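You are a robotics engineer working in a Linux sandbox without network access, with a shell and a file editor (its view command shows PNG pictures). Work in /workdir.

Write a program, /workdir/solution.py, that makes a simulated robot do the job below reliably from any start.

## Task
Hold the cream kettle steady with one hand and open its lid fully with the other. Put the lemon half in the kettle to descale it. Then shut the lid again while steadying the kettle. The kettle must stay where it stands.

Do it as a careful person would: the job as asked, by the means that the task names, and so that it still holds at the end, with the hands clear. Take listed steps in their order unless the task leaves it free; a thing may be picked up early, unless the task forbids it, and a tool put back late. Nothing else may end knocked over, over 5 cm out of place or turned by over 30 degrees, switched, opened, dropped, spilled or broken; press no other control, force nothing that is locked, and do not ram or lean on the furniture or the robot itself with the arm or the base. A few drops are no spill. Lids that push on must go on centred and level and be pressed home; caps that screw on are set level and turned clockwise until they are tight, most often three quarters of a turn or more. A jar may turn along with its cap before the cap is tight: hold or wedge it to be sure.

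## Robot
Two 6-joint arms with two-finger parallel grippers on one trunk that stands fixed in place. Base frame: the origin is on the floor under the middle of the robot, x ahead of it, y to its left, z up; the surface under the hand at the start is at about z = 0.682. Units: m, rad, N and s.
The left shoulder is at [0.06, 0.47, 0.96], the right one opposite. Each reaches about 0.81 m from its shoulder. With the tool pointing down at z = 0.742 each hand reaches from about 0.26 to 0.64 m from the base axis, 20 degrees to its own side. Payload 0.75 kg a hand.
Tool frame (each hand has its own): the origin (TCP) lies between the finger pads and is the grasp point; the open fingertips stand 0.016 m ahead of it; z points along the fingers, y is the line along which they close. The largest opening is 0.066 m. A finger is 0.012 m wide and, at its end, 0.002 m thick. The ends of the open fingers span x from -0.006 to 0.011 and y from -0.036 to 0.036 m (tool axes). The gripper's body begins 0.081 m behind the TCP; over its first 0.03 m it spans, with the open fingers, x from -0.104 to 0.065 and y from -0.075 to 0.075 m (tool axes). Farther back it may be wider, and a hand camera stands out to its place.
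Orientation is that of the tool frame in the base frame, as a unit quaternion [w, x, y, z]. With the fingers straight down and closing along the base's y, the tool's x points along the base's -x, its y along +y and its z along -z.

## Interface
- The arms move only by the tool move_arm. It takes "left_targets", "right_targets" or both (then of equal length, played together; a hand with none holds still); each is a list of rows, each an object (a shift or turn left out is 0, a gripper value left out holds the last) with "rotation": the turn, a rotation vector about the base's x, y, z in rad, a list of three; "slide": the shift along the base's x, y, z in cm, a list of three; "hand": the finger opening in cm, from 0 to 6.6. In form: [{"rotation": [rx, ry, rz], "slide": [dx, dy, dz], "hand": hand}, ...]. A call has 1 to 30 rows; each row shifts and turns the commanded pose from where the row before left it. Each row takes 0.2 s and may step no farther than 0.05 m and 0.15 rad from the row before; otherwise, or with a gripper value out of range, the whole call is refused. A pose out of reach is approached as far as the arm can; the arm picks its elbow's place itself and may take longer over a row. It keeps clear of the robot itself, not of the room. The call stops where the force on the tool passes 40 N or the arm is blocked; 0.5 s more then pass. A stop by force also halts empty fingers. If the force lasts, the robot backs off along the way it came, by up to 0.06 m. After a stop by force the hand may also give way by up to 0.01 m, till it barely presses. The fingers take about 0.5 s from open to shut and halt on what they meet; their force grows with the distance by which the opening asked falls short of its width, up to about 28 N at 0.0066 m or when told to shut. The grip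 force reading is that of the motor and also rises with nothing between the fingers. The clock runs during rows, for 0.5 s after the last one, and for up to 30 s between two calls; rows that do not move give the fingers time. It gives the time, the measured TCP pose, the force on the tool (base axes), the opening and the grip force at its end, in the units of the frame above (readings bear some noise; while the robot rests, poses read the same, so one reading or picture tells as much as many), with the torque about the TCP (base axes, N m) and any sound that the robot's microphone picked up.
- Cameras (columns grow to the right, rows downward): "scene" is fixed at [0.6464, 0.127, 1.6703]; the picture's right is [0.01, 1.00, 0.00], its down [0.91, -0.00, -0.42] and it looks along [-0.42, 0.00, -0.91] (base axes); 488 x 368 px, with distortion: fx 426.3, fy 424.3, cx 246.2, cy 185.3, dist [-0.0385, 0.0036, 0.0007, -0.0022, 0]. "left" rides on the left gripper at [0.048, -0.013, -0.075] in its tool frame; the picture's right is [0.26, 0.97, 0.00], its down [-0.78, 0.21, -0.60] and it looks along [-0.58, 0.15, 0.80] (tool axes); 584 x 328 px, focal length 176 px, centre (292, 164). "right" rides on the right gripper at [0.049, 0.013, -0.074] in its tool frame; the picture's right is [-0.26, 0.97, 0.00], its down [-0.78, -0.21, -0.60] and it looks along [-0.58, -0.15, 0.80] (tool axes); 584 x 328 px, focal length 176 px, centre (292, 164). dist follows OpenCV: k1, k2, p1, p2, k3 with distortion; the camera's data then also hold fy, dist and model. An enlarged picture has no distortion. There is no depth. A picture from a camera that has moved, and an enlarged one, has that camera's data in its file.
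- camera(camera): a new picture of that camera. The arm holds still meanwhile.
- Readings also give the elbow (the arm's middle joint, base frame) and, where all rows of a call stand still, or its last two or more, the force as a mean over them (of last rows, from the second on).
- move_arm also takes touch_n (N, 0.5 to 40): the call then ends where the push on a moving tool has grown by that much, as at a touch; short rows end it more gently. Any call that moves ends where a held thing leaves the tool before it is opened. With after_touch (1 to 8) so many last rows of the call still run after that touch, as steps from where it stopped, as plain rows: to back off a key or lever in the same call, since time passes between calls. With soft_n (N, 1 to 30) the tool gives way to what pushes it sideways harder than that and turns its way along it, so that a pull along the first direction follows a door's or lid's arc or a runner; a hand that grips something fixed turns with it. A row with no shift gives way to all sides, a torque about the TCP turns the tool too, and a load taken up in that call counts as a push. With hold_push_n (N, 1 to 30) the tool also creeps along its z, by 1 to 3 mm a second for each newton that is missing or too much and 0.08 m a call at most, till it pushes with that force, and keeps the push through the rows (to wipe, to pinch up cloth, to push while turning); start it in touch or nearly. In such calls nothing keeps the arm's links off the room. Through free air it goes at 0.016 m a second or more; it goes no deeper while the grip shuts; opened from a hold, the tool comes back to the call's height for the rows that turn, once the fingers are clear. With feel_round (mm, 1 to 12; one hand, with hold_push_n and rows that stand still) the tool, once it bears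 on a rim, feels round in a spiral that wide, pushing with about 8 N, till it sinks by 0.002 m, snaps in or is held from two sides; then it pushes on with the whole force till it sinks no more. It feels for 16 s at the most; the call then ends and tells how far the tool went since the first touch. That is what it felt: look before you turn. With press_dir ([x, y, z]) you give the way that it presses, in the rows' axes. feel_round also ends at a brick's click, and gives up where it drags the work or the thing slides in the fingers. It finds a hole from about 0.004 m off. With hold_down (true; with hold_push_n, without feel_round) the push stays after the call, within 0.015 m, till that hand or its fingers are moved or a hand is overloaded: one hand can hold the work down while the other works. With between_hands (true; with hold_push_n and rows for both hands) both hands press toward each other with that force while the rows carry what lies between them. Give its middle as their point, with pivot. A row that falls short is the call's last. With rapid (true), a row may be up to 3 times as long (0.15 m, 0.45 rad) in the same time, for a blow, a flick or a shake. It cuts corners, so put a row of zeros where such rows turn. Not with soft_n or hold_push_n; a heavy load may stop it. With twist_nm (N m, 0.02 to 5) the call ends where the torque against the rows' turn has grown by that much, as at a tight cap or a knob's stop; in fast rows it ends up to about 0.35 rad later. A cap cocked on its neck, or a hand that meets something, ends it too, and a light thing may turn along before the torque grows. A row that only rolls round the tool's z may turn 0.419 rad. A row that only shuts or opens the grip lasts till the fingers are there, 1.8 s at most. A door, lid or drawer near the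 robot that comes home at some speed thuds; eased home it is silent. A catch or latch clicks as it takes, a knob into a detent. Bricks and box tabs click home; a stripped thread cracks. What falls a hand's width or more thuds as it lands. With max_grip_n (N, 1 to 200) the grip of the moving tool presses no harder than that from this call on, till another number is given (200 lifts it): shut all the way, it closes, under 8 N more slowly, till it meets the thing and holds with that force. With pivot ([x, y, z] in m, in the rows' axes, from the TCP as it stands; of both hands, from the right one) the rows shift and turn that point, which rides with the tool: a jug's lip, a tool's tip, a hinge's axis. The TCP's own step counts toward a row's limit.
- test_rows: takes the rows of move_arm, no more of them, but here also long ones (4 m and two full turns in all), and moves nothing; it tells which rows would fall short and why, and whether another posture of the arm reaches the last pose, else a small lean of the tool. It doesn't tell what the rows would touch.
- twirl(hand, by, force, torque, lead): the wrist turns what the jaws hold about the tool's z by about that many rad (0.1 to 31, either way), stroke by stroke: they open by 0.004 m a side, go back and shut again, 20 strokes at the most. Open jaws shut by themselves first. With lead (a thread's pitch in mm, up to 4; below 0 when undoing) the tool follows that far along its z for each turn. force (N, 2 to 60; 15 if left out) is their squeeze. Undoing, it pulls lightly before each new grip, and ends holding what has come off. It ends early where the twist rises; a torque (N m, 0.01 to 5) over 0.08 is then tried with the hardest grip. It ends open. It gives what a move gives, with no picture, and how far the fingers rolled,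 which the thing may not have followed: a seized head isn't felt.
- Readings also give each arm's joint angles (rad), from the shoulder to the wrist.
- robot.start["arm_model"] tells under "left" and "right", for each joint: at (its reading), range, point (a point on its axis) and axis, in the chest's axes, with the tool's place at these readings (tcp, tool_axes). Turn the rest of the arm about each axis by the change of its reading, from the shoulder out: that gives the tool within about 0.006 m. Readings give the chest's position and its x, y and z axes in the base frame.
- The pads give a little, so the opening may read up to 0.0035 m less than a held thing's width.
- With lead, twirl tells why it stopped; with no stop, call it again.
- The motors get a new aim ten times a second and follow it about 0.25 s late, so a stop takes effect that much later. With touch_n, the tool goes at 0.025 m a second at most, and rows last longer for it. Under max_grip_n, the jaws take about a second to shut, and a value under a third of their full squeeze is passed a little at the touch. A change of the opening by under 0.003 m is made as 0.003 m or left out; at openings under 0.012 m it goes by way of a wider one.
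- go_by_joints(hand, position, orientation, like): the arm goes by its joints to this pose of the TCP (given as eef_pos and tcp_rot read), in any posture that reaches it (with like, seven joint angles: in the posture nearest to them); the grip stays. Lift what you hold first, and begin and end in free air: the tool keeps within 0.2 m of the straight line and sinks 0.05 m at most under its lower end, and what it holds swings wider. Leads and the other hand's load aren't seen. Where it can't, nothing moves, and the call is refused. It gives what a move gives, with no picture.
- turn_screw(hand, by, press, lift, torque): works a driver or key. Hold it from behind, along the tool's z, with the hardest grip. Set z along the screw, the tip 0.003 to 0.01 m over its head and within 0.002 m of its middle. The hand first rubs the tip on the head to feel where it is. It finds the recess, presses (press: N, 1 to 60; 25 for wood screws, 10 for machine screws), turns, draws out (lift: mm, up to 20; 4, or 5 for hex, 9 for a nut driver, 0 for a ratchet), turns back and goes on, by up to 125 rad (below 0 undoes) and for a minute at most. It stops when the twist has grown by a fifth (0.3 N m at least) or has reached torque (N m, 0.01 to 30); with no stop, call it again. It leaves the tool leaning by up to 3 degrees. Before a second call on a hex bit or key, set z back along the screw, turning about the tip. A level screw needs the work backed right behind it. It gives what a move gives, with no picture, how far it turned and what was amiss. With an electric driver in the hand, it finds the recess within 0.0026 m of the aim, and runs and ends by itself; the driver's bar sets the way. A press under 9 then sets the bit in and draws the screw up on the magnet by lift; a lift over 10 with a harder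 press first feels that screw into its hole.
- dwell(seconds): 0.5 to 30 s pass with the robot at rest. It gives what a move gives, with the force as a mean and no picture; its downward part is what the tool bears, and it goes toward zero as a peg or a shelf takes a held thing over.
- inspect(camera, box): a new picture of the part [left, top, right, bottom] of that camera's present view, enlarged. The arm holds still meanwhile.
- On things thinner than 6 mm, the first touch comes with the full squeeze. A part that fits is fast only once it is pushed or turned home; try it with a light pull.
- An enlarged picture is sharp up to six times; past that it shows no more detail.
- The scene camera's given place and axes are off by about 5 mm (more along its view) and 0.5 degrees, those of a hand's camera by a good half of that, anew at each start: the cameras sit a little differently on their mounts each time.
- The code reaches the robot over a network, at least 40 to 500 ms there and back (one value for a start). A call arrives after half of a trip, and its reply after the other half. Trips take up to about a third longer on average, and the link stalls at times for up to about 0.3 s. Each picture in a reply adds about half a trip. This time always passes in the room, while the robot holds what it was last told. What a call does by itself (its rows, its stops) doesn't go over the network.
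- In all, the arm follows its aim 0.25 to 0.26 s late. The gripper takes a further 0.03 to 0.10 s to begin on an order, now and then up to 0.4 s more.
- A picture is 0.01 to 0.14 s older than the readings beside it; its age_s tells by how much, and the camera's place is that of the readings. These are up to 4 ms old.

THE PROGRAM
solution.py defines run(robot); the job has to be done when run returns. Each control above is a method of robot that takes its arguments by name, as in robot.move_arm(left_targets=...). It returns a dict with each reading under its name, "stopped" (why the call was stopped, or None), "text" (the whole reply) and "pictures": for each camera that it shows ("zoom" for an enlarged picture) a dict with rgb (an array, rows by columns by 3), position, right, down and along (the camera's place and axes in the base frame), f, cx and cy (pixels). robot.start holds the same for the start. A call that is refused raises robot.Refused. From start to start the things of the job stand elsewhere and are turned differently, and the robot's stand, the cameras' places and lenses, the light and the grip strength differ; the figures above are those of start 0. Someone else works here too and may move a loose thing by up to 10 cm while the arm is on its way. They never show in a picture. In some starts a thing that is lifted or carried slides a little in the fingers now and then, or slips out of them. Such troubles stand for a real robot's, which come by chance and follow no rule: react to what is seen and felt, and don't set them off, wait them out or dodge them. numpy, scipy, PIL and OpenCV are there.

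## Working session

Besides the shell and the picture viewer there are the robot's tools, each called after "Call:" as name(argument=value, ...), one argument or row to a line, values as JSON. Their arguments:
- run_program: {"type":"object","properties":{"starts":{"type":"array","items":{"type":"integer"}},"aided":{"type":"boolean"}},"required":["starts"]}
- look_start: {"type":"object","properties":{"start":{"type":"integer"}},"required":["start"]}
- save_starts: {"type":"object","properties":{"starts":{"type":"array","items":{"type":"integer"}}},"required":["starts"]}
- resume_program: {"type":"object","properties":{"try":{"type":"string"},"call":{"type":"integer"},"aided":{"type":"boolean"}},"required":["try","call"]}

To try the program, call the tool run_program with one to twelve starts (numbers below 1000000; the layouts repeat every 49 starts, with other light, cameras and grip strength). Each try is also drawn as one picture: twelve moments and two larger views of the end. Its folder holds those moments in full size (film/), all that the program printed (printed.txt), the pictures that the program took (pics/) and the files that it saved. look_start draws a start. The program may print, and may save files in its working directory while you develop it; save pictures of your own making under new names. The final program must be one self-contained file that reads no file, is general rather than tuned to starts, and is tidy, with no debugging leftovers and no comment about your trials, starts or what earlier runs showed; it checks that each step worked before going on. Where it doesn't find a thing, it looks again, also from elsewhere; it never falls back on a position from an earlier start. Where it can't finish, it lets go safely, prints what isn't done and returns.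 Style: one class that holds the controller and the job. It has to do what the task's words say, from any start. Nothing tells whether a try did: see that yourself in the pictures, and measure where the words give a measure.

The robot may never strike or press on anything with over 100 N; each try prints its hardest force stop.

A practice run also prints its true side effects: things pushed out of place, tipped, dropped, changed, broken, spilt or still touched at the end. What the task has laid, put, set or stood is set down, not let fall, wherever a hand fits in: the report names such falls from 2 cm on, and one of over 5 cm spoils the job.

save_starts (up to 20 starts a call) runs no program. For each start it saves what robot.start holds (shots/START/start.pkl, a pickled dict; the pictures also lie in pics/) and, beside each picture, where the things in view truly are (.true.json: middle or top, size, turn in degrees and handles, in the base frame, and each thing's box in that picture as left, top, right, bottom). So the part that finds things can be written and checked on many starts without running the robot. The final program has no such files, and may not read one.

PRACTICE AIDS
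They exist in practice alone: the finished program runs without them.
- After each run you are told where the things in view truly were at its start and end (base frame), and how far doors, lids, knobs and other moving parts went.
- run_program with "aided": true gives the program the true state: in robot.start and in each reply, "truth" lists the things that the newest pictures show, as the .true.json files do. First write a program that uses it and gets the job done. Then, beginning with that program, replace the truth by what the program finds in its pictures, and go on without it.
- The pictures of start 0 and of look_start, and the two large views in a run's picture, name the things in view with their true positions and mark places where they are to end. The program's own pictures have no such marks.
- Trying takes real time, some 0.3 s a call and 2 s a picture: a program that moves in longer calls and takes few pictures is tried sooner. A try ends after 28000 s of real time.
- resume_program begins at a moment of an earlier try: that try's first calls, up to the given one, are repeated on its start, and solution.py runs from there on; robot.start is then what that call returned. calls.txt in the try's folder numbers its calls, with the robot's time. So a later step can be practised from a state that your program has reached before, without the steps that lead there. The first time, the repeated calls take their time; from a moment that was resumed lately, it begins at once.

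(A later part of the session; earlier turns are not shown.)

```bash
cd /workdir; f(){ sed -n "$2" runs/019_start$1/printed.txt | cut -c1-135; echo ....; }; f 1 '9,52p'; grep -h "gap . 0.0 ->\|after pick\|after drop\|left the tool\|plan .*azimuth.*flip': -\?1.0}\|height" runs/019_start{0,6,7,30,4,8,9}/printed.txt | grep -v "\-> 0.02\|-> 0.01" | sed 's/TRUE after //; s/K \[.*lid//; s/; the commanded pose is now the measured one//' | cut -c1-130 | grep -v Setback
```

```text
    9   > hold_kettle
    9    plan left 2.3 {'at': 8.0, 'azimuth': 90.0, 'elevation': 24.0, 'flip': -1.0, 'roll': 0.0, 'shy': -0.003}
   15    gap l 0.044 -> 0.044 0.1
   21    see 8 left 0.40 n231 s4 ok lw0.34 K [0.437 0.077 0.042] lid -1.5 L [0. 0.] [ 11.   3.  -1. -68.   4.   3.]
   24    move l err [-0.8 -0.6  0.7] calls 1 F20 strain 1.3
   24    see 9 left 0.39 n222 s1 ok lw0.35 K [0.437 0.077 0.042] lid -1.3 L [0. 0.] [  9.   3.  -4. -66.   5.   5.]
   26    move l err [-1.3 -0.5  0.1] calls 1 F21 strain 1.0
   28    gap l 0.0 -> 0.025 28.4
   29    lean l [-1.5  0.  -5. ] moved [ 0.2  0.  -0.3] F15 gap 0.0242
   29   TRUE after hold_kettle K [0.473, 0.083] 2.0 tilt 0 lid -0.0 L [0.399, -0.261, 0.695] tilt 0
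   29   > grip_knob
   31    gap r 0.048 -> 0.048 0.1
   34    see 10 right 0.55 n139 s5 ok lw0.53 K [0.44  0.081 0.067] lid -1.2 L [0. 0.] [ -7.  -2.  13.  39. -14. -27.]
   37    move r err [-0.2 -0.2  0.3] calls 1 F20 strain 0.6
   37    see 11 right 0.51 n130 s2 ok lw0.51 K [0.441 0.082 0.06 ] lid -0.9 L [0. 0.] [ -1.  -3.  14.  42. -23. -26.]
   40    move r err [0.6 1.2 0.3] calls 1 F22 strain 0.5
   41    gap r 0.0 -> 0.0216 29.0
   41   TRUE after grip_knob K [0.473, 0.083] 2.0 tilt 0 lid -0.0 L [0.399, -0.261, 0.695] tilt 0
   41   > free_catch
   43    lean r [0.3 0.  3. ] moved [-0.9  0.6 -1.2] F15 gap 0.0214
   44    lean r [0.6 0.  6. ] moved [-0.4  2.4  2.5] F18 gap 0.0194
   45    lean l [-2.4  0.  -7.4] moved [-0.7 -0.9 -0.9] F23 gap 0.0239
   47    !! stopped in row 4 (right hand): the held thing left the tool; the commanded pose is now the measured one [] {'left': 4, 'rig
   47    lean r [0.9 0.  9. ] moved [ 9.6  2.7 40.6] F1 gap 0.0
   47   TRUE after free_catch K [0.472, 0.083] 1.0 tilt 0 lid 2.9 L [0.399, -0.261, 0.695] tilt 0
   47  TRUE after open_lid K [0.472, 0.083] 1.0 tilt 0 lid 2.9 L [0.399, -0.261, 0.695] tilt 0
Setback while trying to open the lid: the lid's catch did not give
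   47  > recover
   51   gap r 0.044 -> 0.0442 0.1
   56   move r err [-1.  -0.1 15.8] calls 2 F6 strain 15.5
   62   gap l 0.044 -> 0.0453 3.5
   64   !! stopped in row 5 (left hand): the force on the tool passed its limit at 40 N (the readings are from after the stop); the com
   64  TRUE after recover K [0.493, 0.091] 6.0 tilt 0 lid 2.9 L [0.399, -0.261, 0.695] tilt 0
Setback while trying to open the lid: the left arm was stopped
   64  > recover
   67   move l err [ 3.5 -2.4 16. ] calls 1 F22 strain 5.6
   74   see 12 scene 0.50 n314 s1 ok lw0.46 K [0.462 0.093 0.196] lid -0.9 L [0. 0.] 
   74   see 13 scene 0.53 n314 s0 ok lw0.47 K [0.462 0.092 0.198] lid -0.6 L [0. 0.] 
   74  TRUE after recover K [0.494, 0.1] 11.0 tilt 0 lid 2.9 L [0.399, -0.261, 0.695] tilt 0
   74  > open_lid
   74   > hold_kettle
   74    plan left 1.9 {'at': 8.0, 'azimuth': 82.5, 'elevation': 36.0, 'flip': -1.0, 'roll': 0.0, 'shy': -0.003}
   85    see 14 left 0.38 n243 s1 ok lw0.29 K [0.462 0.092 0.198] lid -0.5 L [0. 0.] [ 16.   6.  -9. -63.   6.   0.]
   88    move l err [0.2 0.2 0.3] calls 1 F22 strain 1.4
....
   94   gap r 0.0 -> 0.049 5.5
   94  pick_lemon  81.8 L [0.466, -0.032, 0.695] tilt 0
  110   plan left 1.1 {'azimuth': 160.0, 'elevation': 57.0, 'flip': 1.0}
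  124   gap l 0.0 -> 0.0481 4.9
  124  pick_lemon  81.8 L [0.365, -0.034, 0.695] tilt 0
  126   plan left 0.7 {'azimuth': 220.0, 'elevation': 57.0, 'flip': 1.0, 'height': 0.0, 'ahead': 0.008, 'shy': 0.003, 'roll': 0.0}
  144  drop_lemon  81.8 L [0.458, 0.164, 0.709] tilt 0
  106   gap r 0.0 -> 0.05 4.9
  106  pick_lemon  81.8 L [0.429, -0.087, 0.695] tilt 0
  110   !! stopped in row 8 (right hand): the held thing left the tool [] {'left': 1, 'right': 12}
  119   plan left 3.1 {'azimuth': 100.0, 'elevation': 57.0, 'flip': 1.0}
  137   gap l 0.0 -> 0.0485 4.5
  137  pick_lemon  81.8 L [0.39, -0.074, 0.695] tilt 0
  140   plan left 0.4 {'azimuth': 180.0, 'elevation': 57.0, 'flip': 1.0, 'height': 0.0, 'ahead': 0.008, 'shy': 0.003, 'roll': 0.0}
  141   !! stopped (left hand): the held thing left the tool [] {'left': 9, 'right': 5}
  141  drop_lemon  81.8 L [0.398, -0.076, 0.695] tilt 0
  154   plan left 5.9 {'azimuth': 140.0, 'elevation': 44.0, 'flip': 1.0}
  177   gap l 0.0 -> 0.0452 6.4
  177  pick_lemon  81.8 L [0.424, -0.076, 0.695] tilt 0
  180   !! stopped in row 5 (left hand): the held thing left the tool [] {'left': 1, 'right': 1}
  180  drop_lemon  81.8 L [0.421, -0.072, 0.695] tilt 0
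   69   plan right 0.0 {'azimuth': 230.0, 'elevation': 85.0, 'flip': 1.0}
   83   gap r 0.0 -> 0.0507 4.5
   83  pick_lemon  81.8 L [0.342, -0.122, 0.695] tilt 0
   85   plan right 4.8 {'azimuth': 100.0, 'elevation': 25.0, 'flip': 1.0, 'height': 0.012, 'ahead': 0.018, 'shy': 0.012, 'roll': 0
   88  drop_lemon  81.8 L [0.371, -0.089, 0.943] tilt 22
   98   plan right 0.0 {'azimuth': 230.0, 'elevation': 85.0, 'flip': 1.0}
  119   gap r 0.0 -> 0.0498 10.5
  119  pick_lemon  81.8 L [0.342, -0.12, 0.695] tilt 1
  121   plan right 4.6 {'azimuth': 100.0, 'elevation': 25.0, 'flip': 1.0, 'height': 0.012, 'ahead': 0.018, 'shy': 0.012, 'roll': 0
  125   !! stopped (right hand): the held thing left the tool ['heard: thud'] {'left': 5, 'right': 7}
  125  drop_lemon  81.8 L [0.429, -0.092, 0.695] tilt 0
  135   plan right 0.2 {'azimuth': 210.0, 'elevation': 75.0, 'flip': 1.0}
  154   gap r 0.0 -> 0.0494 6.6
  154  pick_lemon  81.8 L [0.43, -0.091, 0.695] tilt 0
  157   !! stopped in row 5 (right hand): the held thing left the tool [] {'left': 2, 'right': 3}
  157  drop_lemon  81.8 L [0.429, -0.089, 0.695] tilt 0
  166   plan right 0.1 {'azimuth': 250.0, 'elevation': 75.0, 'flip': 1.0}
  185   gap r 0.0 -> 0.0495 10.3
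  185  pick_lemon  81.8 L [0.416, -0.091, 0.695] tilt 0
  187   plan right 4.7 {'azimuth': 100.0, 'elevation': 25.0, 'flip': 1.0, 'height': 0.012, 'ahead': 0.018, 'shy': 0.012, 'roll': 0
  192  drop_lemon  81.8 L [0.514, -0.074, 1.025] tilt 48
  194  !! stopped (right hand): the held thing left the tool ['heard: thud'] {'left': 1, 'right': 18}
The right hand is not clear: the right arm was stopped on its way: stopped (right hand): the held thing left the tool
   73   plan right 0.0 {'azimuth': 230.0, 'elevation': 85.0, 'flip': 1.0}
   85   gap r 0.0 -> 0.05 7.4
   85  pick_lemon  81.8 L [0.341, -0.103, 0.695] tilt 0
   87   plan right 1.1 {'azimuth': 170.0, 'elevation': 45.0, 'flip': 1.0, 'height': 0.012, 'ahead': 0.008, 'shy': 0.003, 'roll': 0
   90   !! stopped (right hand): the held thing left the tool ['heard: thud'] {'left': 2, 'right': 10}
   90  drop_lemon  81.8 L [0.423, 0.0, 0.695] tilt 0
  111   plan right 1.6 {'azimuth': 270.0, 'elevation': 50.0, 'flip': 1.0}
  128   gap r 0.0 -> 0.0477 3.9
  128  pick_lemon  81.8 L [0.425, 0.0, 0.695] tilt 0
  132   !! stopped in row 10 (right hand): the held thing left the tool [] {'left': 4, 'right': 1}
  132  drop_lemon  81.8 L [0.423, 0.0, 0.695] tilt 0
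  143   plan right 0.9 {'azimuth': 270.0, 'elevation': 57.0, 'flip': 1.0}
  161   gap r 0.0 -> 0.0478 4.7
  161  pick_lemon  81.8 L [0.418, -0.009, 0.695] tilt 0
  163   plan right 1.1 {'azimuth': 170.0, 'elevation': 45.0, 'flip': 1.0, 'height': 0.012, 'ahead': 0.008, 'shy': 0.003, 'roll': 0
  179  drop_lemon  81.8 L [0.357, 0.078, 0.709] tilt 0
  100   plan left 2.9 {'azimuth': 150.0, 'elevation': 50.0, 'flip': 1.0}
  122   gap l 0.0 -> 0.0483 5.4
  122  pick_lemon  81.8 L [0.42, -0.054, 0.695] tilt 0
  125   plan left 0.6 {'azimuth': 160.0, 'elevation': 57.0, 'flip': 1.0, 'height': 0.0, 'ahead': 0.008, 'shy': 0.003, 'roll': 0.0}
  148  drop_lemon  81.8 L [0.407, 0.198, 0.709] tilt 0
   84   plan right 0.4 {'azimuth': 260.0, 'elevation': 65.0, 'flip': 1.0}
   98   gap r 0.0 -> 0.0479 10.7
   98  pick_lemon  81.8 L [0.437, -0.062, 0.695] tilt 0
  100   plan right 1.3 {'azimuth': 190.0, 'elevation': 35.0, 'flip': 1.0, 'height': 0.012, 'ahead': 0.008, 'shy': 0.003, 'roll': 0
  120  drop_lemon  81.8 L [0.344, 0.113, 0.709] tilt 0
  108  pick_lemon  81.9 L [0.427, -0.181, 0.695] tilt 0
  126   gap r 0.0 -> 0.05 7.1
  126  pick_lemon  81.9 L [0.429, -0.181, 0.695] tilt 0
  143   plan left 0.5 {'azimuth': 90.0, 'elevation': 65.0, 'flip': 1.0}
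  156   gap l 0.0 -> 0.0484 6.1
  156  pick_lemon  81.9 L [0.373, 0.001, 0.695] tilt 0
  159   plan left 0.4 {'azimuth': 180.0, 'elevation': 57.0, 'flip': 1.0, 'height': 0.0, 'ahead': 0.008, 'shy': 0.003, 'roll': 0.0}
  176  drop_lemon  81.8 L [0.546, 0.171, 0.709] tilt 0
  204    gap l 0.0 -> 0.0 21.3
  255    gap l 0.0 -> 0.0 23.0
```

```bash
cd /workdir && wc -l src/*.py && cat build.sh
```

```text
  231 src/a_geometry.py
  272 src/b_planner.py
  324 src/c_vision.py
  587 src/d_job.py
   67 src/e_debug.py
 1481 total
#!/bin/bash
cd /workdir
cat src/a_geometry.py src/b_planner.py src/c_vision.py src/d_job.py > solution.py
[ "$1" = final ] || cat src/e_debug.py >> solution.py
python -c "import solution"
```

```bash
cd /workdir && cat src/a_geometry.py
```

```text
"""Steady a kettle, open its lid, put a lemon half in it and shut the lid again.

One hand holds the kettle's handle. The other swings the lid by its knob or, where it cannot reach
behind the open lid, frees the catch by the knob and lifts the lid from below with one finger.
Outline models matched to the pictures give the places of the things and the errors of the arms.

Kettle axes: the origin is on the counter under the middle of the body, x points to the handle,
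y runs along the hinge and z is up. Units are m, rad and N.
"""
from types import SimpleNamespace

import cv2
import numpy as np
from scipy.spatial.distance import cdist
from scipy.spatial.transform import Rotation

# ---------------------------------------------------------------- the robot

HANDS = ("left", "right")
OTHER = {"left": "right", "right": "left"}
SIDE = {"left": 1.0, "right": -1.0}
SHOULDER = {hand: np.array([0.06, 0.47 * SIDE[hand], 0.96]) for hand in HANDS}
UPPER_ARM = np.array([0.06, 0.0, 0.3])
FOREARM, TOOL = 0.3, 0.2
JOINT_LOW = np.array([-3.054, -1.815, 0.035, -3.054, -1.833, -3.054])
JOINT_HIGH = np.array([3.054, 1.222, 3.107, 3.054, 2.199, 3.054])
STIFFNESS = np.array([110.0, 145.0, 200.0, 40.0, 40.0, 10.0])  # N m / rad
WIDE = 0.066
FINGERTIP = 0.015
COUNTER = 0.682
CLUTTER_TOP, CLUTTER_BACK = 0.79, 0.72  # the arms keep above and in front of the other things
BOARD_FRONT, BOARD_TOP = 0.18, 0.833  # the board that carries the arms
SAFE_FRONT = 0.37  # from here on a thing stands well inside the counter's front edge
X, Y, Z = np.eye(3)

# Balls that fill a finger from its tip back, as x, y beyond the pad, z and radius in tool axes.
FINGER_BALLS = np.array(
    [[0.001, 0.002, 0.011, 0.005]]
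    + [[side * x, y, z, radius] for x, y, z, radius in (
        (0.006, 0.004, 0.0, 0.005), (0.010, 0.007, -0.015, 0.007),
        (0.013, 0.011, -0.032, 0.011), (0.016, 0.015, -0.055, 0.017)) for side in (1, -1)])
PALM_BALLS = np.array(
    [[x, y, -0.089, 0.021] for x in (-0.014, 0.014) for y in (-0.06, -0.03, 0.0, 0.03, 0.06)]
    + [[0.05, y, -0.086, 0.021] for y in (-0.014, 0.014)]
    + [[-0.008, y, -0.12, 0.035] for y in (-0.015, 0.015)]
    + [[-0.055, 0.0, -0.112, 0.028], [-0.083, 0.0, -0.112, 0.032], [0.0, 0.0, -0.16, 0.04]])
BALL_RADII = np.r_[np.repeat(FINGER_BALLS[:, 3], 2), PALM_BALLS[:, 3], np.full(9, 0.047)]
BALLS = np.arange(len(BALL_RADII))  # the fingers' come first, in pairs from the tips back

# ---------------------------------------------------------------- the things

BODY_HEIGHTS = np.array([0.0134, 0.05, 0.11, 0.1915])
BODY_RADII = np.array([0.0775, 0.0769, 0.0664, 0.0598])
RIM_RADIUS, RIM_TOP = 0.0576, 0.196
LID_RADIUS, LID_FRONT, LID_BOTTOM, LID_TOP = 0.0584, -0.047, 0.1925, 0.204
HINGE = np.array([0.0615, 0.0, 0.199])
KNOB, KNOB_RADIUS = np.array([-0.0135, 0.0, 0.2225]), 0.0118
SPOUT = np.array([-0.064, 0.0, 0.183])
SWITCH = np.array([0.05, -0.087, 0.022])
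HANDLE_RADIUS = 0.0108
HANDLE_KNOTS = np.array([[0.055, 0.1758], [0.08, 0.1795], [0.1048, 0.1781], [0.1132, 0.173],
                         [0.1182, 0.1647], [0.122, 0.1412], [0.1251, 0.0896], [0.1211, 0.0575],
                         [0.1135, 0.0485], [0.1015, 0.0441], [0.07, 0.0394]])
AJAR, OPEN = np.radians(2.9), np.radians(82.0)  # resting on the catch; against the stop
LEMON_RADIUS = 0.0265


# ---------------------------------------------------------------- geometry

def unit(vectors):
    vectors = np.asarray(vectors, float)
    return vectors / np.maximum(np.linalg.norm(vectors, axis=-1, keepdims=True), 1e-12)


def spin(axis, angle):
    """Rotation matrices about the x, y or z axis (0, 1, 2) for an array of angles."""
    angle = np.asarray(angle, float)
    a, b = (axis + 1) % 3, (axis + 2) % 3
    turn = np.zeros(angle.shape + (3, 3))
    turn[..., axis, axis] = 1.0
    turn[..., a, a] = turn[..., b, b] = np.cos(angle)
    turn[..., b, a] = np.sin(angle)
    turn[..., a, b] = -np.sin(angle)
    return turn


def turned(turn, vectors):
    return (turn @ np.asarray(vectors, float)[..., None])[..., 0]


def turn_between(start, end):
    return Rotation.from_matrix(end @ start.T).as_rotvec()


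def resample(curve, count):
    """Evenly spaced points along a polyline."""
    length = np.r_[0.0, np.cumsum(np.linalg.norm(np.diff(curve, axis=0), axis=1))]
    at = np.linspace(0.0, length[-1], count)
    return np.stack([np.interp(at, length, column) for column in curve.T], axis=1)


HANDLE = resample(np.insert(HANDLE_KNOTS, 1, 0.0, axis=1), 46)
HANDLE_TANGENTS = unit(np.gradient(HANDLE, axis=0))


def swung(points, angle):
    """Where points of the shut lid lie when the lid is open by this angle."""
    return HINGE + turned(spin(1, angle), points - HINGE)


def tool_turn(azimuth, elevation, flip, across=Z):
    """The tool's axes when it comes from this direction and closes at right angles to `across`."""
    z = -np.stack(np.broadcast_arrays(np.cos(elevation) * np.cos(azimuth),
                                      np.cos(elevation) * np.sin(azimuth), np.sin(elevation)), -1)
    y = unit(np.cross(across, z)) * np.asarray(flip)[..., None]
    return np.stack([np.cross(y, z), y, z], axis=-1)


def grid(*axes):
    return [values.ravel() for values in np.meshgrid(*axes, indexing="ij")]


# ---------------------------------------------------------------- kinematics

def forward(hand, joints):
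    """The TCP, the tool's axes, the elbow and the wrist for joint vectors."""
    waist, shoulder, elbow, roll, pitch, twist = np.moveaxis(joints, -1, 0)
    turn = spin(2, waist) @ spin(1, shoulder)
    elbow_at = SHOULDER[hand] + turn @ UPPER_ARM
    turn = turn @ spin(1, elbow)
    wrist_at = elbow_at + FOREARM * turn[..., 2]
    turn = turn @ spin(2, roll) @ spin(1, pitch) @ spin(2, twist)
    return wrist_at + TOOL * turn[..., 2], turn, elbow_at, wrist_at


def inverse(hand, position, turn, bend):
    """Joint vectors for tool poses, the wrist bent to this side (1 or -1); NaN out of reach."""
    wrist = position - TOOL * turn[..., 2] - SHOULDER[hand]
    upper, crook = np.linalg.norm(UPPER_ARM), np.arctan2(UPPER_ARM[0], UPPER_ARM[2])
    cosine = ((wrist ** 2).sum(-1) - upper ** 2 - FOREARM ** 2) / (2 * upper * FOREARM)
    fold = np.arccos(np.where(np.abs(cosine) <= 1, cosine, np.nan))
    waist = np.arctan2(wrist[..., 1], wrist[..., 0])
    lean = (np.arctan2(np.hypot(wrist[..., 0], wrist[..., 1]), wrist[..., 2])
            - np.arctan2(FOREARM * np.sin(fold), upper + FOREARM * np.cos(fold)))
    rest = np.swapaxes(spin(2, waist) @ spin(1, lean + fold), -1, -2) @ turn
    return np.stack([waist, lean - crook, fold + crook,
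                     np.arctan2(bend * rest[..., 1, 2], bend * rest[..., 0, 2]),
                     bend * np.arccos(np.clip(rest[..., 2, 2], -1, 1)),
                     np.arctan2(bend * rest[..., 2, 1], -bend * rest[..., 2, 0])], axis=-1)


def jacobian(hand, joints):
    """How the TCP moves with each joint."""
    moved = forward(hand, joints + 1e-6 * np.eye(6))[0]
    return (moved - forward(hand, joints)[0]).T / 1e-6


def lag(hand, joints):
    """How far each joint's command leads its reading: a share for the weight, and friction's either way."""
    position, turn, elbow, wrist = forward(hand, joints)
    outward = turned(spin(2, joints[0]), X)
    about_elbow = (0.8 * wrist + 0.9 * (position - 0.1 * turn[:, 2]) - 1.7 * elbow) @ outward
    about_shoulder = about_elbow + 2.7 * (elbow - SHOULDER[hand]) @ outward
    return (np.array([0.0, -0.0028 - 0.0242 * about_shoulder, 0.0015 - 0.0125 * about_elbow, 0.0, -0.0007, 0.0]),
            np.array([0.0035, 0.0098 + 0.0109 * about_shoulder, 0.0088, 0.003, 0.005, 0.003]))


def limit_room(joints):
    return np.minimum(joints - JOINT_LOW, JOINT_HIGH - joints).min(-1)


# ---------------------------------------------------------------- clearances

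def arm_balls(hand, joints, gap):
    """Centres of the balls (see BALL_RADII) that fill the gripper and the arm."""
    position, turn, elbow, wrist = forward(hand, joints)
    sides = np.tile([1.0, -1.0], len(FINGER_BALLS))[:, None]
    fingers = np.repeat(FINGER_BALLS[:, :3], 2, axis=0) * (X + Z + sides * Y)
    fingers = fingers + sides * Y * np.broadcast_to(gap, joints.shape[:-1])[..., None, None] / 2
    palm = np.broadcast_to(PALM_BALLS[:, :3], joints.shape[:-1] + (len(PALM_BALLS), 3))
    gripper = np.concatenate([fingers, palm], -2) @ np.swapaxes(turn, -1, -2) + position[..., None, :]
    links = [wrist + (elbow - wrist) * share for share in np.linspace(0.0, 1.0, 7)]
    links += [elbow + (SHOULDER[hand] - elbow) * share for share in (0.25, 0.5)]
    return np.concatenate([gripper, np.stack(links, -2)], -2)


def kettle_distance(points, lid):
    """Distance from points in kettle axes to the kettle with its lid at this angle."""
    radius, height = np.hypot(points[..., 0], points[..., 1]), points[..., 2]
    wall = np.hypot(radius - np.interp(height, BODY_HEIGHTS, BODY_RADII),
                    np.maximum(height - RIM_TOP, 0.0))
    shut = swung(points, -np.asarray(lid))
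    beside = np.maximum(np.hypot(shut[..., 0], shut[..., 1]) - LID_RADIUS, LID_FRONT - shut[..., 0])
    beyond = np.maximum(shut[..., 2] - LID_TOP, LID_BOTTOM - shut[..., 2])
    disc = np.hypot(np.maximum(beside, 0.0), np.maximum(beyond, 0.0))
    handle = cdist(points.reshape(-1, 3), HANDLE[::2]).min(1).reshape(radius.shape) - HANDLE_RADIUS
    return np.min([wall, disc, handle, np.linalg.norm(shut - KNOB, axis=-1) - KNOB_RADIUS,
                   np.linalg.norm(points - SPOUT, axis=-1) - 0.014,
                   np.linalg.norm(points - SWITCH, axis=-1) - 0.045], axis=0)


def room_distance(points):
    """Distance to the counter, the robot's board and the space left to the other things."""
    x, y, z = np.moveaxis(points, -1, 0)
    board = np.hypot(np.maximum(x - BOARD_FRONT, 0.0), np.maximum(z - BOARD_TOP, 0.0))
    outside = np.maximum(np.minimum(0.17 - y, 0.63 - x), 0.0)
    clutter = np.hypot(outside, np.maximum(z - CLUTTER_TOP, 0.0))
    return np.min([z - COUNTER, board, clutter, CLUTTER_BACK - x], axis=0)


def in_kettle_axes(kettle, points):
    """Points of the base frame in the axes of a kettle given by its x, y and yaw."""
    return (points - [kettle[0], kettle[1], COUNTER]) @ spin(2, kettle[2])


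def clearance(balls, kettle, lid):
    """The room between each of an arm's balls and the kettle or the furniture."""
    from_kettle = kettle_distance(in_kettle_axes(kettle, balls), np.asarray(lid)[..., None])
    return np.minimum(from_kettle, room_distance(balls)) - BALL_RADII


def room_between(balls, others):
    """The room between each of an arm's balls and the other arm's."""
    gaps = (cdist(balls.reshape(-1, 3), others) - BALL_RADII).min(1)
    return gaps.reshape(balls.shape[:-1]) - BALL_RADII


def shortfall(value, wanted, scale):
    return (np.maximum(wanted - value, 0.0) / scale) ** 2
```

```bash
cd /workdir && cat src/b_planner.py
```

```text
# ---------------------------------------------------------------- grips

STANDOFF = 0.09
HANDLE_GAP, KNOB_GAP, DROP_GAP = 0.044, 0.048, 0.06
UNLATCHED = 0.2
SLOT = np.array([-0.0495, 0.0, 0.1985])  # between the rim and the lid's front edge, behind the spout
FORK_AXES = np.stack([Y, Z, X], 1)  # level, pointing at the handle, one finger above the other
FORK_LIDS = np.radians([-2.0, 12.0, 24.0, 35.0, 46.0, 65.0, 83.0])
FORK_TURNS = [0.0, 0.08, 0.25, 0.4, 0.55, 0.85, 1.0]  # shares of the way from the first pose to the last
FORK_DEPTHS = [0.0, 0.0, 0.12, 0.55, 1.0, 1.0, 1.0]
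FIRST_LEVER = 0.097  # from the hinge to the fingertip when it has just got under the lid


def to_base(kettle, position, turn):
    """Poses in kettle axes as poses in the base frame."""
    yaw = spin(2, kettle[2])
    return position @ yaw.T + [kettle[0], kettle[1], COUNTER], yaw @ turn


def backed(position, turn, distance):
    return position - np.asarray(distance)[..., None] * turn[..., 2], turn


def raised(position, turn, height):
    return position + height * Z, turn


def handle_pose(grip):
    turn = tool_turn(grip["azimuth"], grip["elevation"], grip["flip"], HANDLE_TANGENTS[grip["at"]])
    return backed(HANDLE[grip["at"]], turn @ spin(2, grip["roll"]), grip["shy"])


def knob_pose(grip, lid):
    """The tool on the knob; it turns with the lid by the share `follow`, the rest slips in the pads."""
    slip = (1 - grip["follow"]) * grip["sweep"] / 2
    normal = turned(spin(1, slip), Z)
    turn = spin(1, grip["follow"] * lid) @ tool_turn(grip["azimuth"], grip["elevation"], grip["flip"], normal)
    return backed(swung(KNOB, lid), turn, 0.005)


def fork_pose(grip, lid, gap=WIDE, tip=None):
    """The tool with its lower fingertip under the lid at this angle, or at the point `tip`."""
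    share, depth = np.interp(lid, FORK_LIDS, FORK_TURNS), np.interp(lid, FORK_LIDS, FORK_DEPTHS)
    turn = (spin(1, grip["pitch"] + share * (grip["last_pitch"] - grip["pitch"]))
            @ spin(2, grip["skew"] + share * grip["veer"]) @ spin(0, share * grip["roll"]) @ FORK_AXES)
    if tip is None:
        lever = FIRST_LEVER + depth * (grip["lever"] - FIRST_LEVER)
        tip = swung(np.stack(np.broadcast_arrays(HINGE[0] - lever, 0.0, LID_BOTTOM), -1), lid)
    tip = tip + (0.01 * np.sin(grip["skew"]) * (1 - depth) + grip["aside"] * depth)[..., None] * Y
    lower = turned(turn, FINGERTIP * Z - np.asarray(gap)[..., None] / 2 * Y)
    turn = turn @ spin(2, (1 - grip["flip"]) * np.pi / 2)
    return tip - lower - 0.0025 * turn[..., 0], turn


def lemon_pose(grip, lemon):
    """The tool with its fingertips just above the counter on both sides of the lemon."""
    turn = tool_turn(grip["azimuth"], grip["elevation"], grip["flip"])
    height = COUNTER + 0.004 + 0.007 * np.cos(grip["elevation"])
    tip = np.stack(np.broadcast_arrays(lemon[0], lemon[1], height), -1)
    return tip + 0.01 * turn[..., 2] * (X + Y) - FINGERTIP * turn[..., 2] - 0.0025 * turn[..., 0], turn


def drop_pose(grip, lowered=True):
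    """The tool with the lemon in the kettle's mouth or, before it is lowered, clear above the rim."""
    turn = tool_turn(grip["azimuth"], grip["elevation"], grip["flip"]) @ spin(2, grip["roll"])
    height = RIM_TOP + (grip["height"] if lowered else 0.042)
    return backed(np.stack(np.broadcast_arrays(-grip["ahead"], 0.0, height), -1), turn, grip["shy"])


# ---------------------------------------------------------------- planning

def candidates(**axes):
    """Every combination of these values, as columns that broadcast along a track."""
    return {name: values[:, None] for name, values in zip(axes, grid(*axes.values()))}


def only(grips, wanted):
    return {name: column[wanted.ravel()] for name, column in grips.items()}


def around(step):
    return np.radians(np.arange(0.0, 360.0, step))


def joined(*poses):
    """Poses of all candidates, one after the other along the track."""
    shapes = [np.broadcast_shapes(position.shape[:-1], turn.shape[:-2]) for position, turn in poses]
    return (np.concatenate([np.broadcast_to(p, s + (3,)) for (p, _), s in zip(poses, shapes)], 1),
            np.concatenate([np.broadcast_to(t, s + (3, 3)) for (_, t), s in zip(poses, shapes)], 1))


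def rank(hand, grips, track, gaps, lids, kettle, dislike, touching=False, keep=300):
    """The grips whose track the arm can follow with all but the touching balls clear, best first."""
    stretch = np.linalg.norm(track[0] - TOOL * track[1][..., 2] - SHOULDER[hand], axis=-1).max(1)
    near = np.flatnonzero(stretch < 0.596)
    joints = np.concatenate([inverse(hand, track[0][near], track[1][near], bend) for bend in (1, -1)])
    source = np.tile(near, 2)
    room, bent = limit_room(joints).min(1), np.abs(joints[..., 4]).min(1)
    smooth = np.abs(np.diff(joints, axis=1)).max((1, 2)) < 1.2
    cost = (dislike[source, 0] + shortfall(-stretch[source], -0.51, 0.03) + shortfall(room, 0.45, 0.25)
            + shortfall(-stretch[source], -0.575, 0.006) + shortfall(bent, 0.55, 0.18)
            + 0.03 * np.abs(joints[:, 0, [3, 5]]).sum(1))
    usable = np.flatnonzero(smooth & (room > 0.12) & (bent > 0.2))
    usable = usable[np.argsort(cost[usable])]
    gaps = np.broadcast_to(gaps, track[0].shape[:2])
    touching = np.broadcast_to(touching, (len(stretch), len(BALLS)))
    plans = []
    while len(usable) and len(plans) < keep:
        batch, usable = usable[:1000], usable[1000:]
        balls = arm_balls(hand, joints[batch], gaps[source[batch]])
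        rooms = np.where(touching[source[batch], None], 1.0, clearance(balls, kettle, lids)).min((1, 2))
        plans += [SimpleNamespace(hand=hand, cost=cost[k] + shortfall(room, 0.012, 0.007), joints=joints[k], balls=swept,
                                  grip={name: column[source[k], 0] for name, column in grips.items()})
                  for k, room, swept in zip(batch, rooms, balls) if room > 0.001]
    return sorted(plans, key=lambda plan: plan.cost)[:keep]


def handle_plans(hand, kettle):
    grips = candidates(at=[6, 8, 10, 13, 16, 19, 22], azimuth=around(7.5),
                       elevation=np.radians([0, 12, 24, 36, 48, 60]), flip=[1, -1],
                       roll=[-0.35, 0.0, 0.35], shy=[-0.003, 0.006])
    grips = only(grips, np.abs((handle_pose(grips)[1][..., 2] * HANDLE_TANGENTS[grips["at"]]).sum(-1)) < 0.8)
    pose = handle_pose(grips)
    slant = np.abs((pose[1][..., 2] * HANDLE_TANGENTS[grips["at"]]).sum(-1))
    track = joined(backed(*pose, STANDOFF), backed(*pose, 0.04), pose, pose)
    dislike = shortfall(-slant, -0.4, 0.25) + 0.3 * (grips["flip"] < 0) + 3.0 * (grips["roll"] != 0) + 2.0 * (grips["shy"] > 0)
    lids, gaps = np.array([0.0, 0.0, 0.0, OPEN]), np.array([HANDLE_GAP] * 3 + [0.034])
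    return rank(hand, grips, to_base(kettle, *track), gaps, lids, kettle, dislike, BALLS < 2, 600)


def knob_plans(hand, kettle, sweep):
    """Grips on the knob that take the lid from shut to the angle `sweep`."""
    whole = sweep == OPEN
    grips = candidates(azimuth=around(12), elevation=np.radians([17, 22, 30, 38, 46, 55, 65, 78]),
                       follow=np.linspace(0.0, 1.0, 6 if whole else 1), flip=[1, -1], sweep=[sweep])
    lids = np.linspace(0.0, sweep, 7 if whole else 2)
    swing = knob_pose(grips, lids)
    track = joined(backed(*knob_pose(grips, lids[:1]), STANDOFF), swing,
                   backed(*knob_pose(grips, lids[-1:]), STANDOFF - 0.02))
    normals = turned(spin(1, lids), Z)
    skew = np.abs((swing[1][..., 1] * normals).sum(-1)).max(1, keepdims=True)
    rise = -(swing[1][..., 2] * normals).sum(-1).max(1, keepdims=True)
    dislike = (skew / 0.25) ** 2 + shortfall(rise, 0.5, 0.2) + 100 * ((skew > 0.45) | (rise < 0.25))
    return rank(hand, grips, to_base(kettle, *track), KNOB_GAP, np.r_[0.0, lids, sweep], kettle, dislike, BALLS < 6)


def hook_hold(grips, lids):
    """How far the upper finger reaches over the lid's edge, and the angle by which the lid can lag behind it."""
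    position, turn = fork_pose(grips, lids, grips["gap"])
    tip = position + turned(turn, FINGERTIP * Z + (grips["flip"] * grips["gap"] / 2)[..., None] * Y)
    finger = swung(tip[..., None, :] - np.linspace(0.0, 0.06, 13)[:, None] * turn[..., None, :, 2], -lids[:, None])
    overlap = np.minimum(LID_RADIUS - np.hypot(finger[..., 0], finger[..., 1]), finger[..., 0] - LID_FRONT)
    angles = (finger[..., 2] - LID_TOP) / np.maximum(HINGE[0] - finger[..., 0], 0.01)
    return overlap[..., 0], np.where(overlap > 0, angles, 1.0).min(-1)


def fork_plans(hand, kettle):
    """Ways to get one finger under the lid's front edge, lift it, and later hook it with the other."""
    toward = in_kettle_axes(kettle, SHOULDER[hand])
    side = -np.sign(toward[1])
    grips = candidates(pitch=np.radians([38, 46, 54]), skew=side * np.radians([-12, 0, 12, 24, 34, 42, 50]),
                       last_pitch=np.radians([15, 30, 42, 54]), veer=side * np.radians([-12, 0, 15]),
                       roll=side * np.radians([0, 30, 60]), lever=[0.042, 0.055], aside=side * np.array([0.0, 0.018]),
                       gap=[0.042, 0.05, 0.058, WIDE], flip=[1, -1])
    hooked = FORK_LIDS[-3:]
    overlap, play = hook_hold(grips, hooked)
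    overlap, last_play = overlap.min(1, keepdims=True), play[:, :1]
    wanted = (overlap > 0.009) & (play.min(1, keepdims=True) > 0.04) & (last_play < 0.36)
    dislike = ((grips["skew"] / 0.45) ** 2 + ((grips["pitch"] - 0.8) / 0.2) ** 2 + (grips["roll"] / 1.0) ** 2
               + (grips["veer"] / 0.6) ** 2 + shortfall(overlap, 0.02, 0.007) + shortfall(-last_play, -0.25, 0.07))
    grips, dislike = only(grips, wanted), dislike[wanted][:, None]
    entry = fork_pose(grips, FORK_LIDS[:1], tip=SLOT)
    last = fork_pose(grips, FORK_LIDS[-1:])
    track = joined(backed(*entry, STANDOFF), entry, fork_pose(grips, FORK_LIDS),
                   fork_pose(grips, hooked[::-2], grips["gap"]), fork_pose(grips, hooked[-1:], grips["gap"]),
                   backed(*last, 0.04), backed(*last, STANDOFF))
    lids = np.clip(np.r_[AJAR, AJAR, FORK_LIDS, hooked[::-2], OPEN, OPEN, OPEN], AJAR, OPEN)
    gaps = np.where(np.isin(np.arange(len(lids)), [9, 10]), grips["gap"], WIDE)
    lower_finger = (BALLS < 18) & (BALLS % 2 == (grips["flip"] > 0))
    return rank(hand, grips, to_base(kettle, *track), gaps, lids, kettle, dislike, lower_finger)


def pick_plans(hand, kettle, lemon):
    grips = candidates(azimuth=around(10), elevation=np.radians([44, 50, 57, 65, 75, 85]), flip=[1, -1])
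    pose = lemon_pose(grips, lemon)
    track = joined(backed(*pose, STANDOFF), backed(*pose, 0.05), pose, raised(*pose, 0.06))
    dislike = shortfall(grips["elevation"], 1.1, 0.3) + 0.5 * (grips["flip"] < 0)
    return rank(hand, grips, track, WIDE, OPEN, kettle, dislike, BALLS < 10)


def drop_plans(hand, kettle):
    grips = candidates(azimuth=around(10), elevation=np.radians([15, 25, 35, 45, 57, 70]), flip=[1, -1],
                       height=[-0.014, 0.0, 0.012, 0.024, 0.034], ahead=[0.008, 0.018], shy=[0.003, 0.012],
                       roll=[-0.5, 0.0, 0.5])
    above = drop_pose(grips, False)
    track = joined(backed(*above, STANDOFF), above, drop_pose(grips))
    dislike = (((grips["height"] + 0.014) / 0.025) ** 2 + 0.5 * (grips["flip"] < 0)
               + 100 * (grips["ahead"] + grips["shy"] - 0.011) + 2 * np.abs(grips["roll"]))
    return rank(hand, grips, to_base(kettle, *track), DROP_GAP, OPEN, kettle, dislike, keep=1000)


def best_beside(plans, other):
    """The best of these plans that stays clear of the other arm's balls, with its cost there."""
    best, least = None, np.inf
    for plan in plans:
        if plan.cost >= least:
            break
        room = room_between(plan.balls, other).min()
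        cost = plan.cost + shortfall(room, 0.035, 0.015)
        if room > 0.008 and cost < least:
            best, least = plan, cost
    return best, least


def plan_lid(kettle):
    """Which hand holds the handle and how, and how the other one works the lid."""
    best = SimpleNamespace(cost=80.0, hold=None)
    for holder in HANDS:
        holds, opener = handle_plans(holder, kettle), OTHER[holder]
        if not holds:
            continue
        ways = ([knob_plans(opener, kettle, OPEN)], [knob_plans(opener, kettle, UNLATCHED), fork_plans(opener, kettle)])
        for hold in holds:
            for way in ways:
                cost = hold.cost + 4.0 * (len(way) - 1)
                if not all(way) or cost + sum(plans[0].cost for plans in way) >= best.cost:
                    continue
                chosen, costs = zip(*[best_beside(plans, hold.balls[-1]) for plans in way])
                if cost + sum(costs) < best.cost:
                    best = SimpleNamespace(cost=cost + sum(costs), hold=hold, knob=chosen[0],
                                           fork=chosen[1] if len(way) > 1 else None)
    return best if best.hold else None


def least_cost(plans):
    return plans[0].cost if plans else np.inf


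def relay_plans(hand, kettle, lemon):
    """Ways to move the lemon low over the counter to a place where the other hand can take it."""
    xs, ys = SAFE_FRONT + 0.03 * np.arange(4), -0.09 + 0.03 * np.arange(7)
    places = np.stack(grid(xs, ys), 1)
    room = kettle_distance(in_kettle_axes(kettle, np.c_[places, np.full(len(places), COUNTER + LEMON_RADIUS)]), OPEN)
    taking = np.array([least_cost(pick_plans(OTHER[hand], kettle, place)) for place in places])
    grips = candidates(place=np.flatnonzero((room > 0.06) & np.isfinite(taking)), azimuth=around(15),
                       elevation=np.radians([50, 60, 70, 82]), flip=[1, -1])
    grips["x"], grips["y"] = np.moveaxis(places[grips["place"]], -1, 0)
    share = np.linspace(0.0, 1.0, 6)
    way = lemon_pose(grips, [lemon[0] + share * (grips["x"] - lemon[0]), lemon[1] + share * (grips["y"] - lemon[1])])
    track = joined(backed(*lemon_pose(grips, lemon), STANDOFF), way,
                   backed(*lemon_pose(grips, [grips["x"], grips["y"]]), STANDOFF))
    dislike = taking[grips["place"]] + shortfall(grips["elevation"], 1.1, 0.3) + 0.5 * (grips["flip"] < 0)
    return rank(hand, grips, track, WIDE, OPEN, kettle, dislike, BALLS < 10, 20)


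def plan_lemon(kettle, lemon, holder, holder_balls):
    """Which hand takes the lemon where, and whether the hand on the handle may stay there."""
    picks = {hand: pick_plans(hand, kettle, lemon) for hand in HANDS}
    drops = {hand: drop_plans(hand, kettle) for hand in HANDS}
    options = [(least_cost(picks[hand]) + least_cost(drops[hand]) + 2.0, picks[hand][0], drops[hand][0], False)
               for hand in HANDS if picks[hand] and drops[hand]]
    if holder:
        (pick, first), (drop, second) = (best_beside(plans[OTHER[holder]], holder_balls) for plans in (picks, drops))
        options.append((first + second, pick, drop, True))
    for hand in HANDS:
        if picks[hand] and least_cost(drops[OTHER[hand]]) + 7.0 < min((option[0] for option in options), default=np.inf):
            options += [(relay.cost + least_cost(drops[OTHER[hand]]) + 7.0, relay, None, False)
                        for relay in relay_plans(hand, kettle, lemon)[:1]]
    cost, pick, drop, holding = min(options, key=lambda option: option[0], default=(np.inf, None, None, False))
    return SimpleNamespace(pick=pick, drop=drop, holding=holding) if np.isfinite(cost) else None
```

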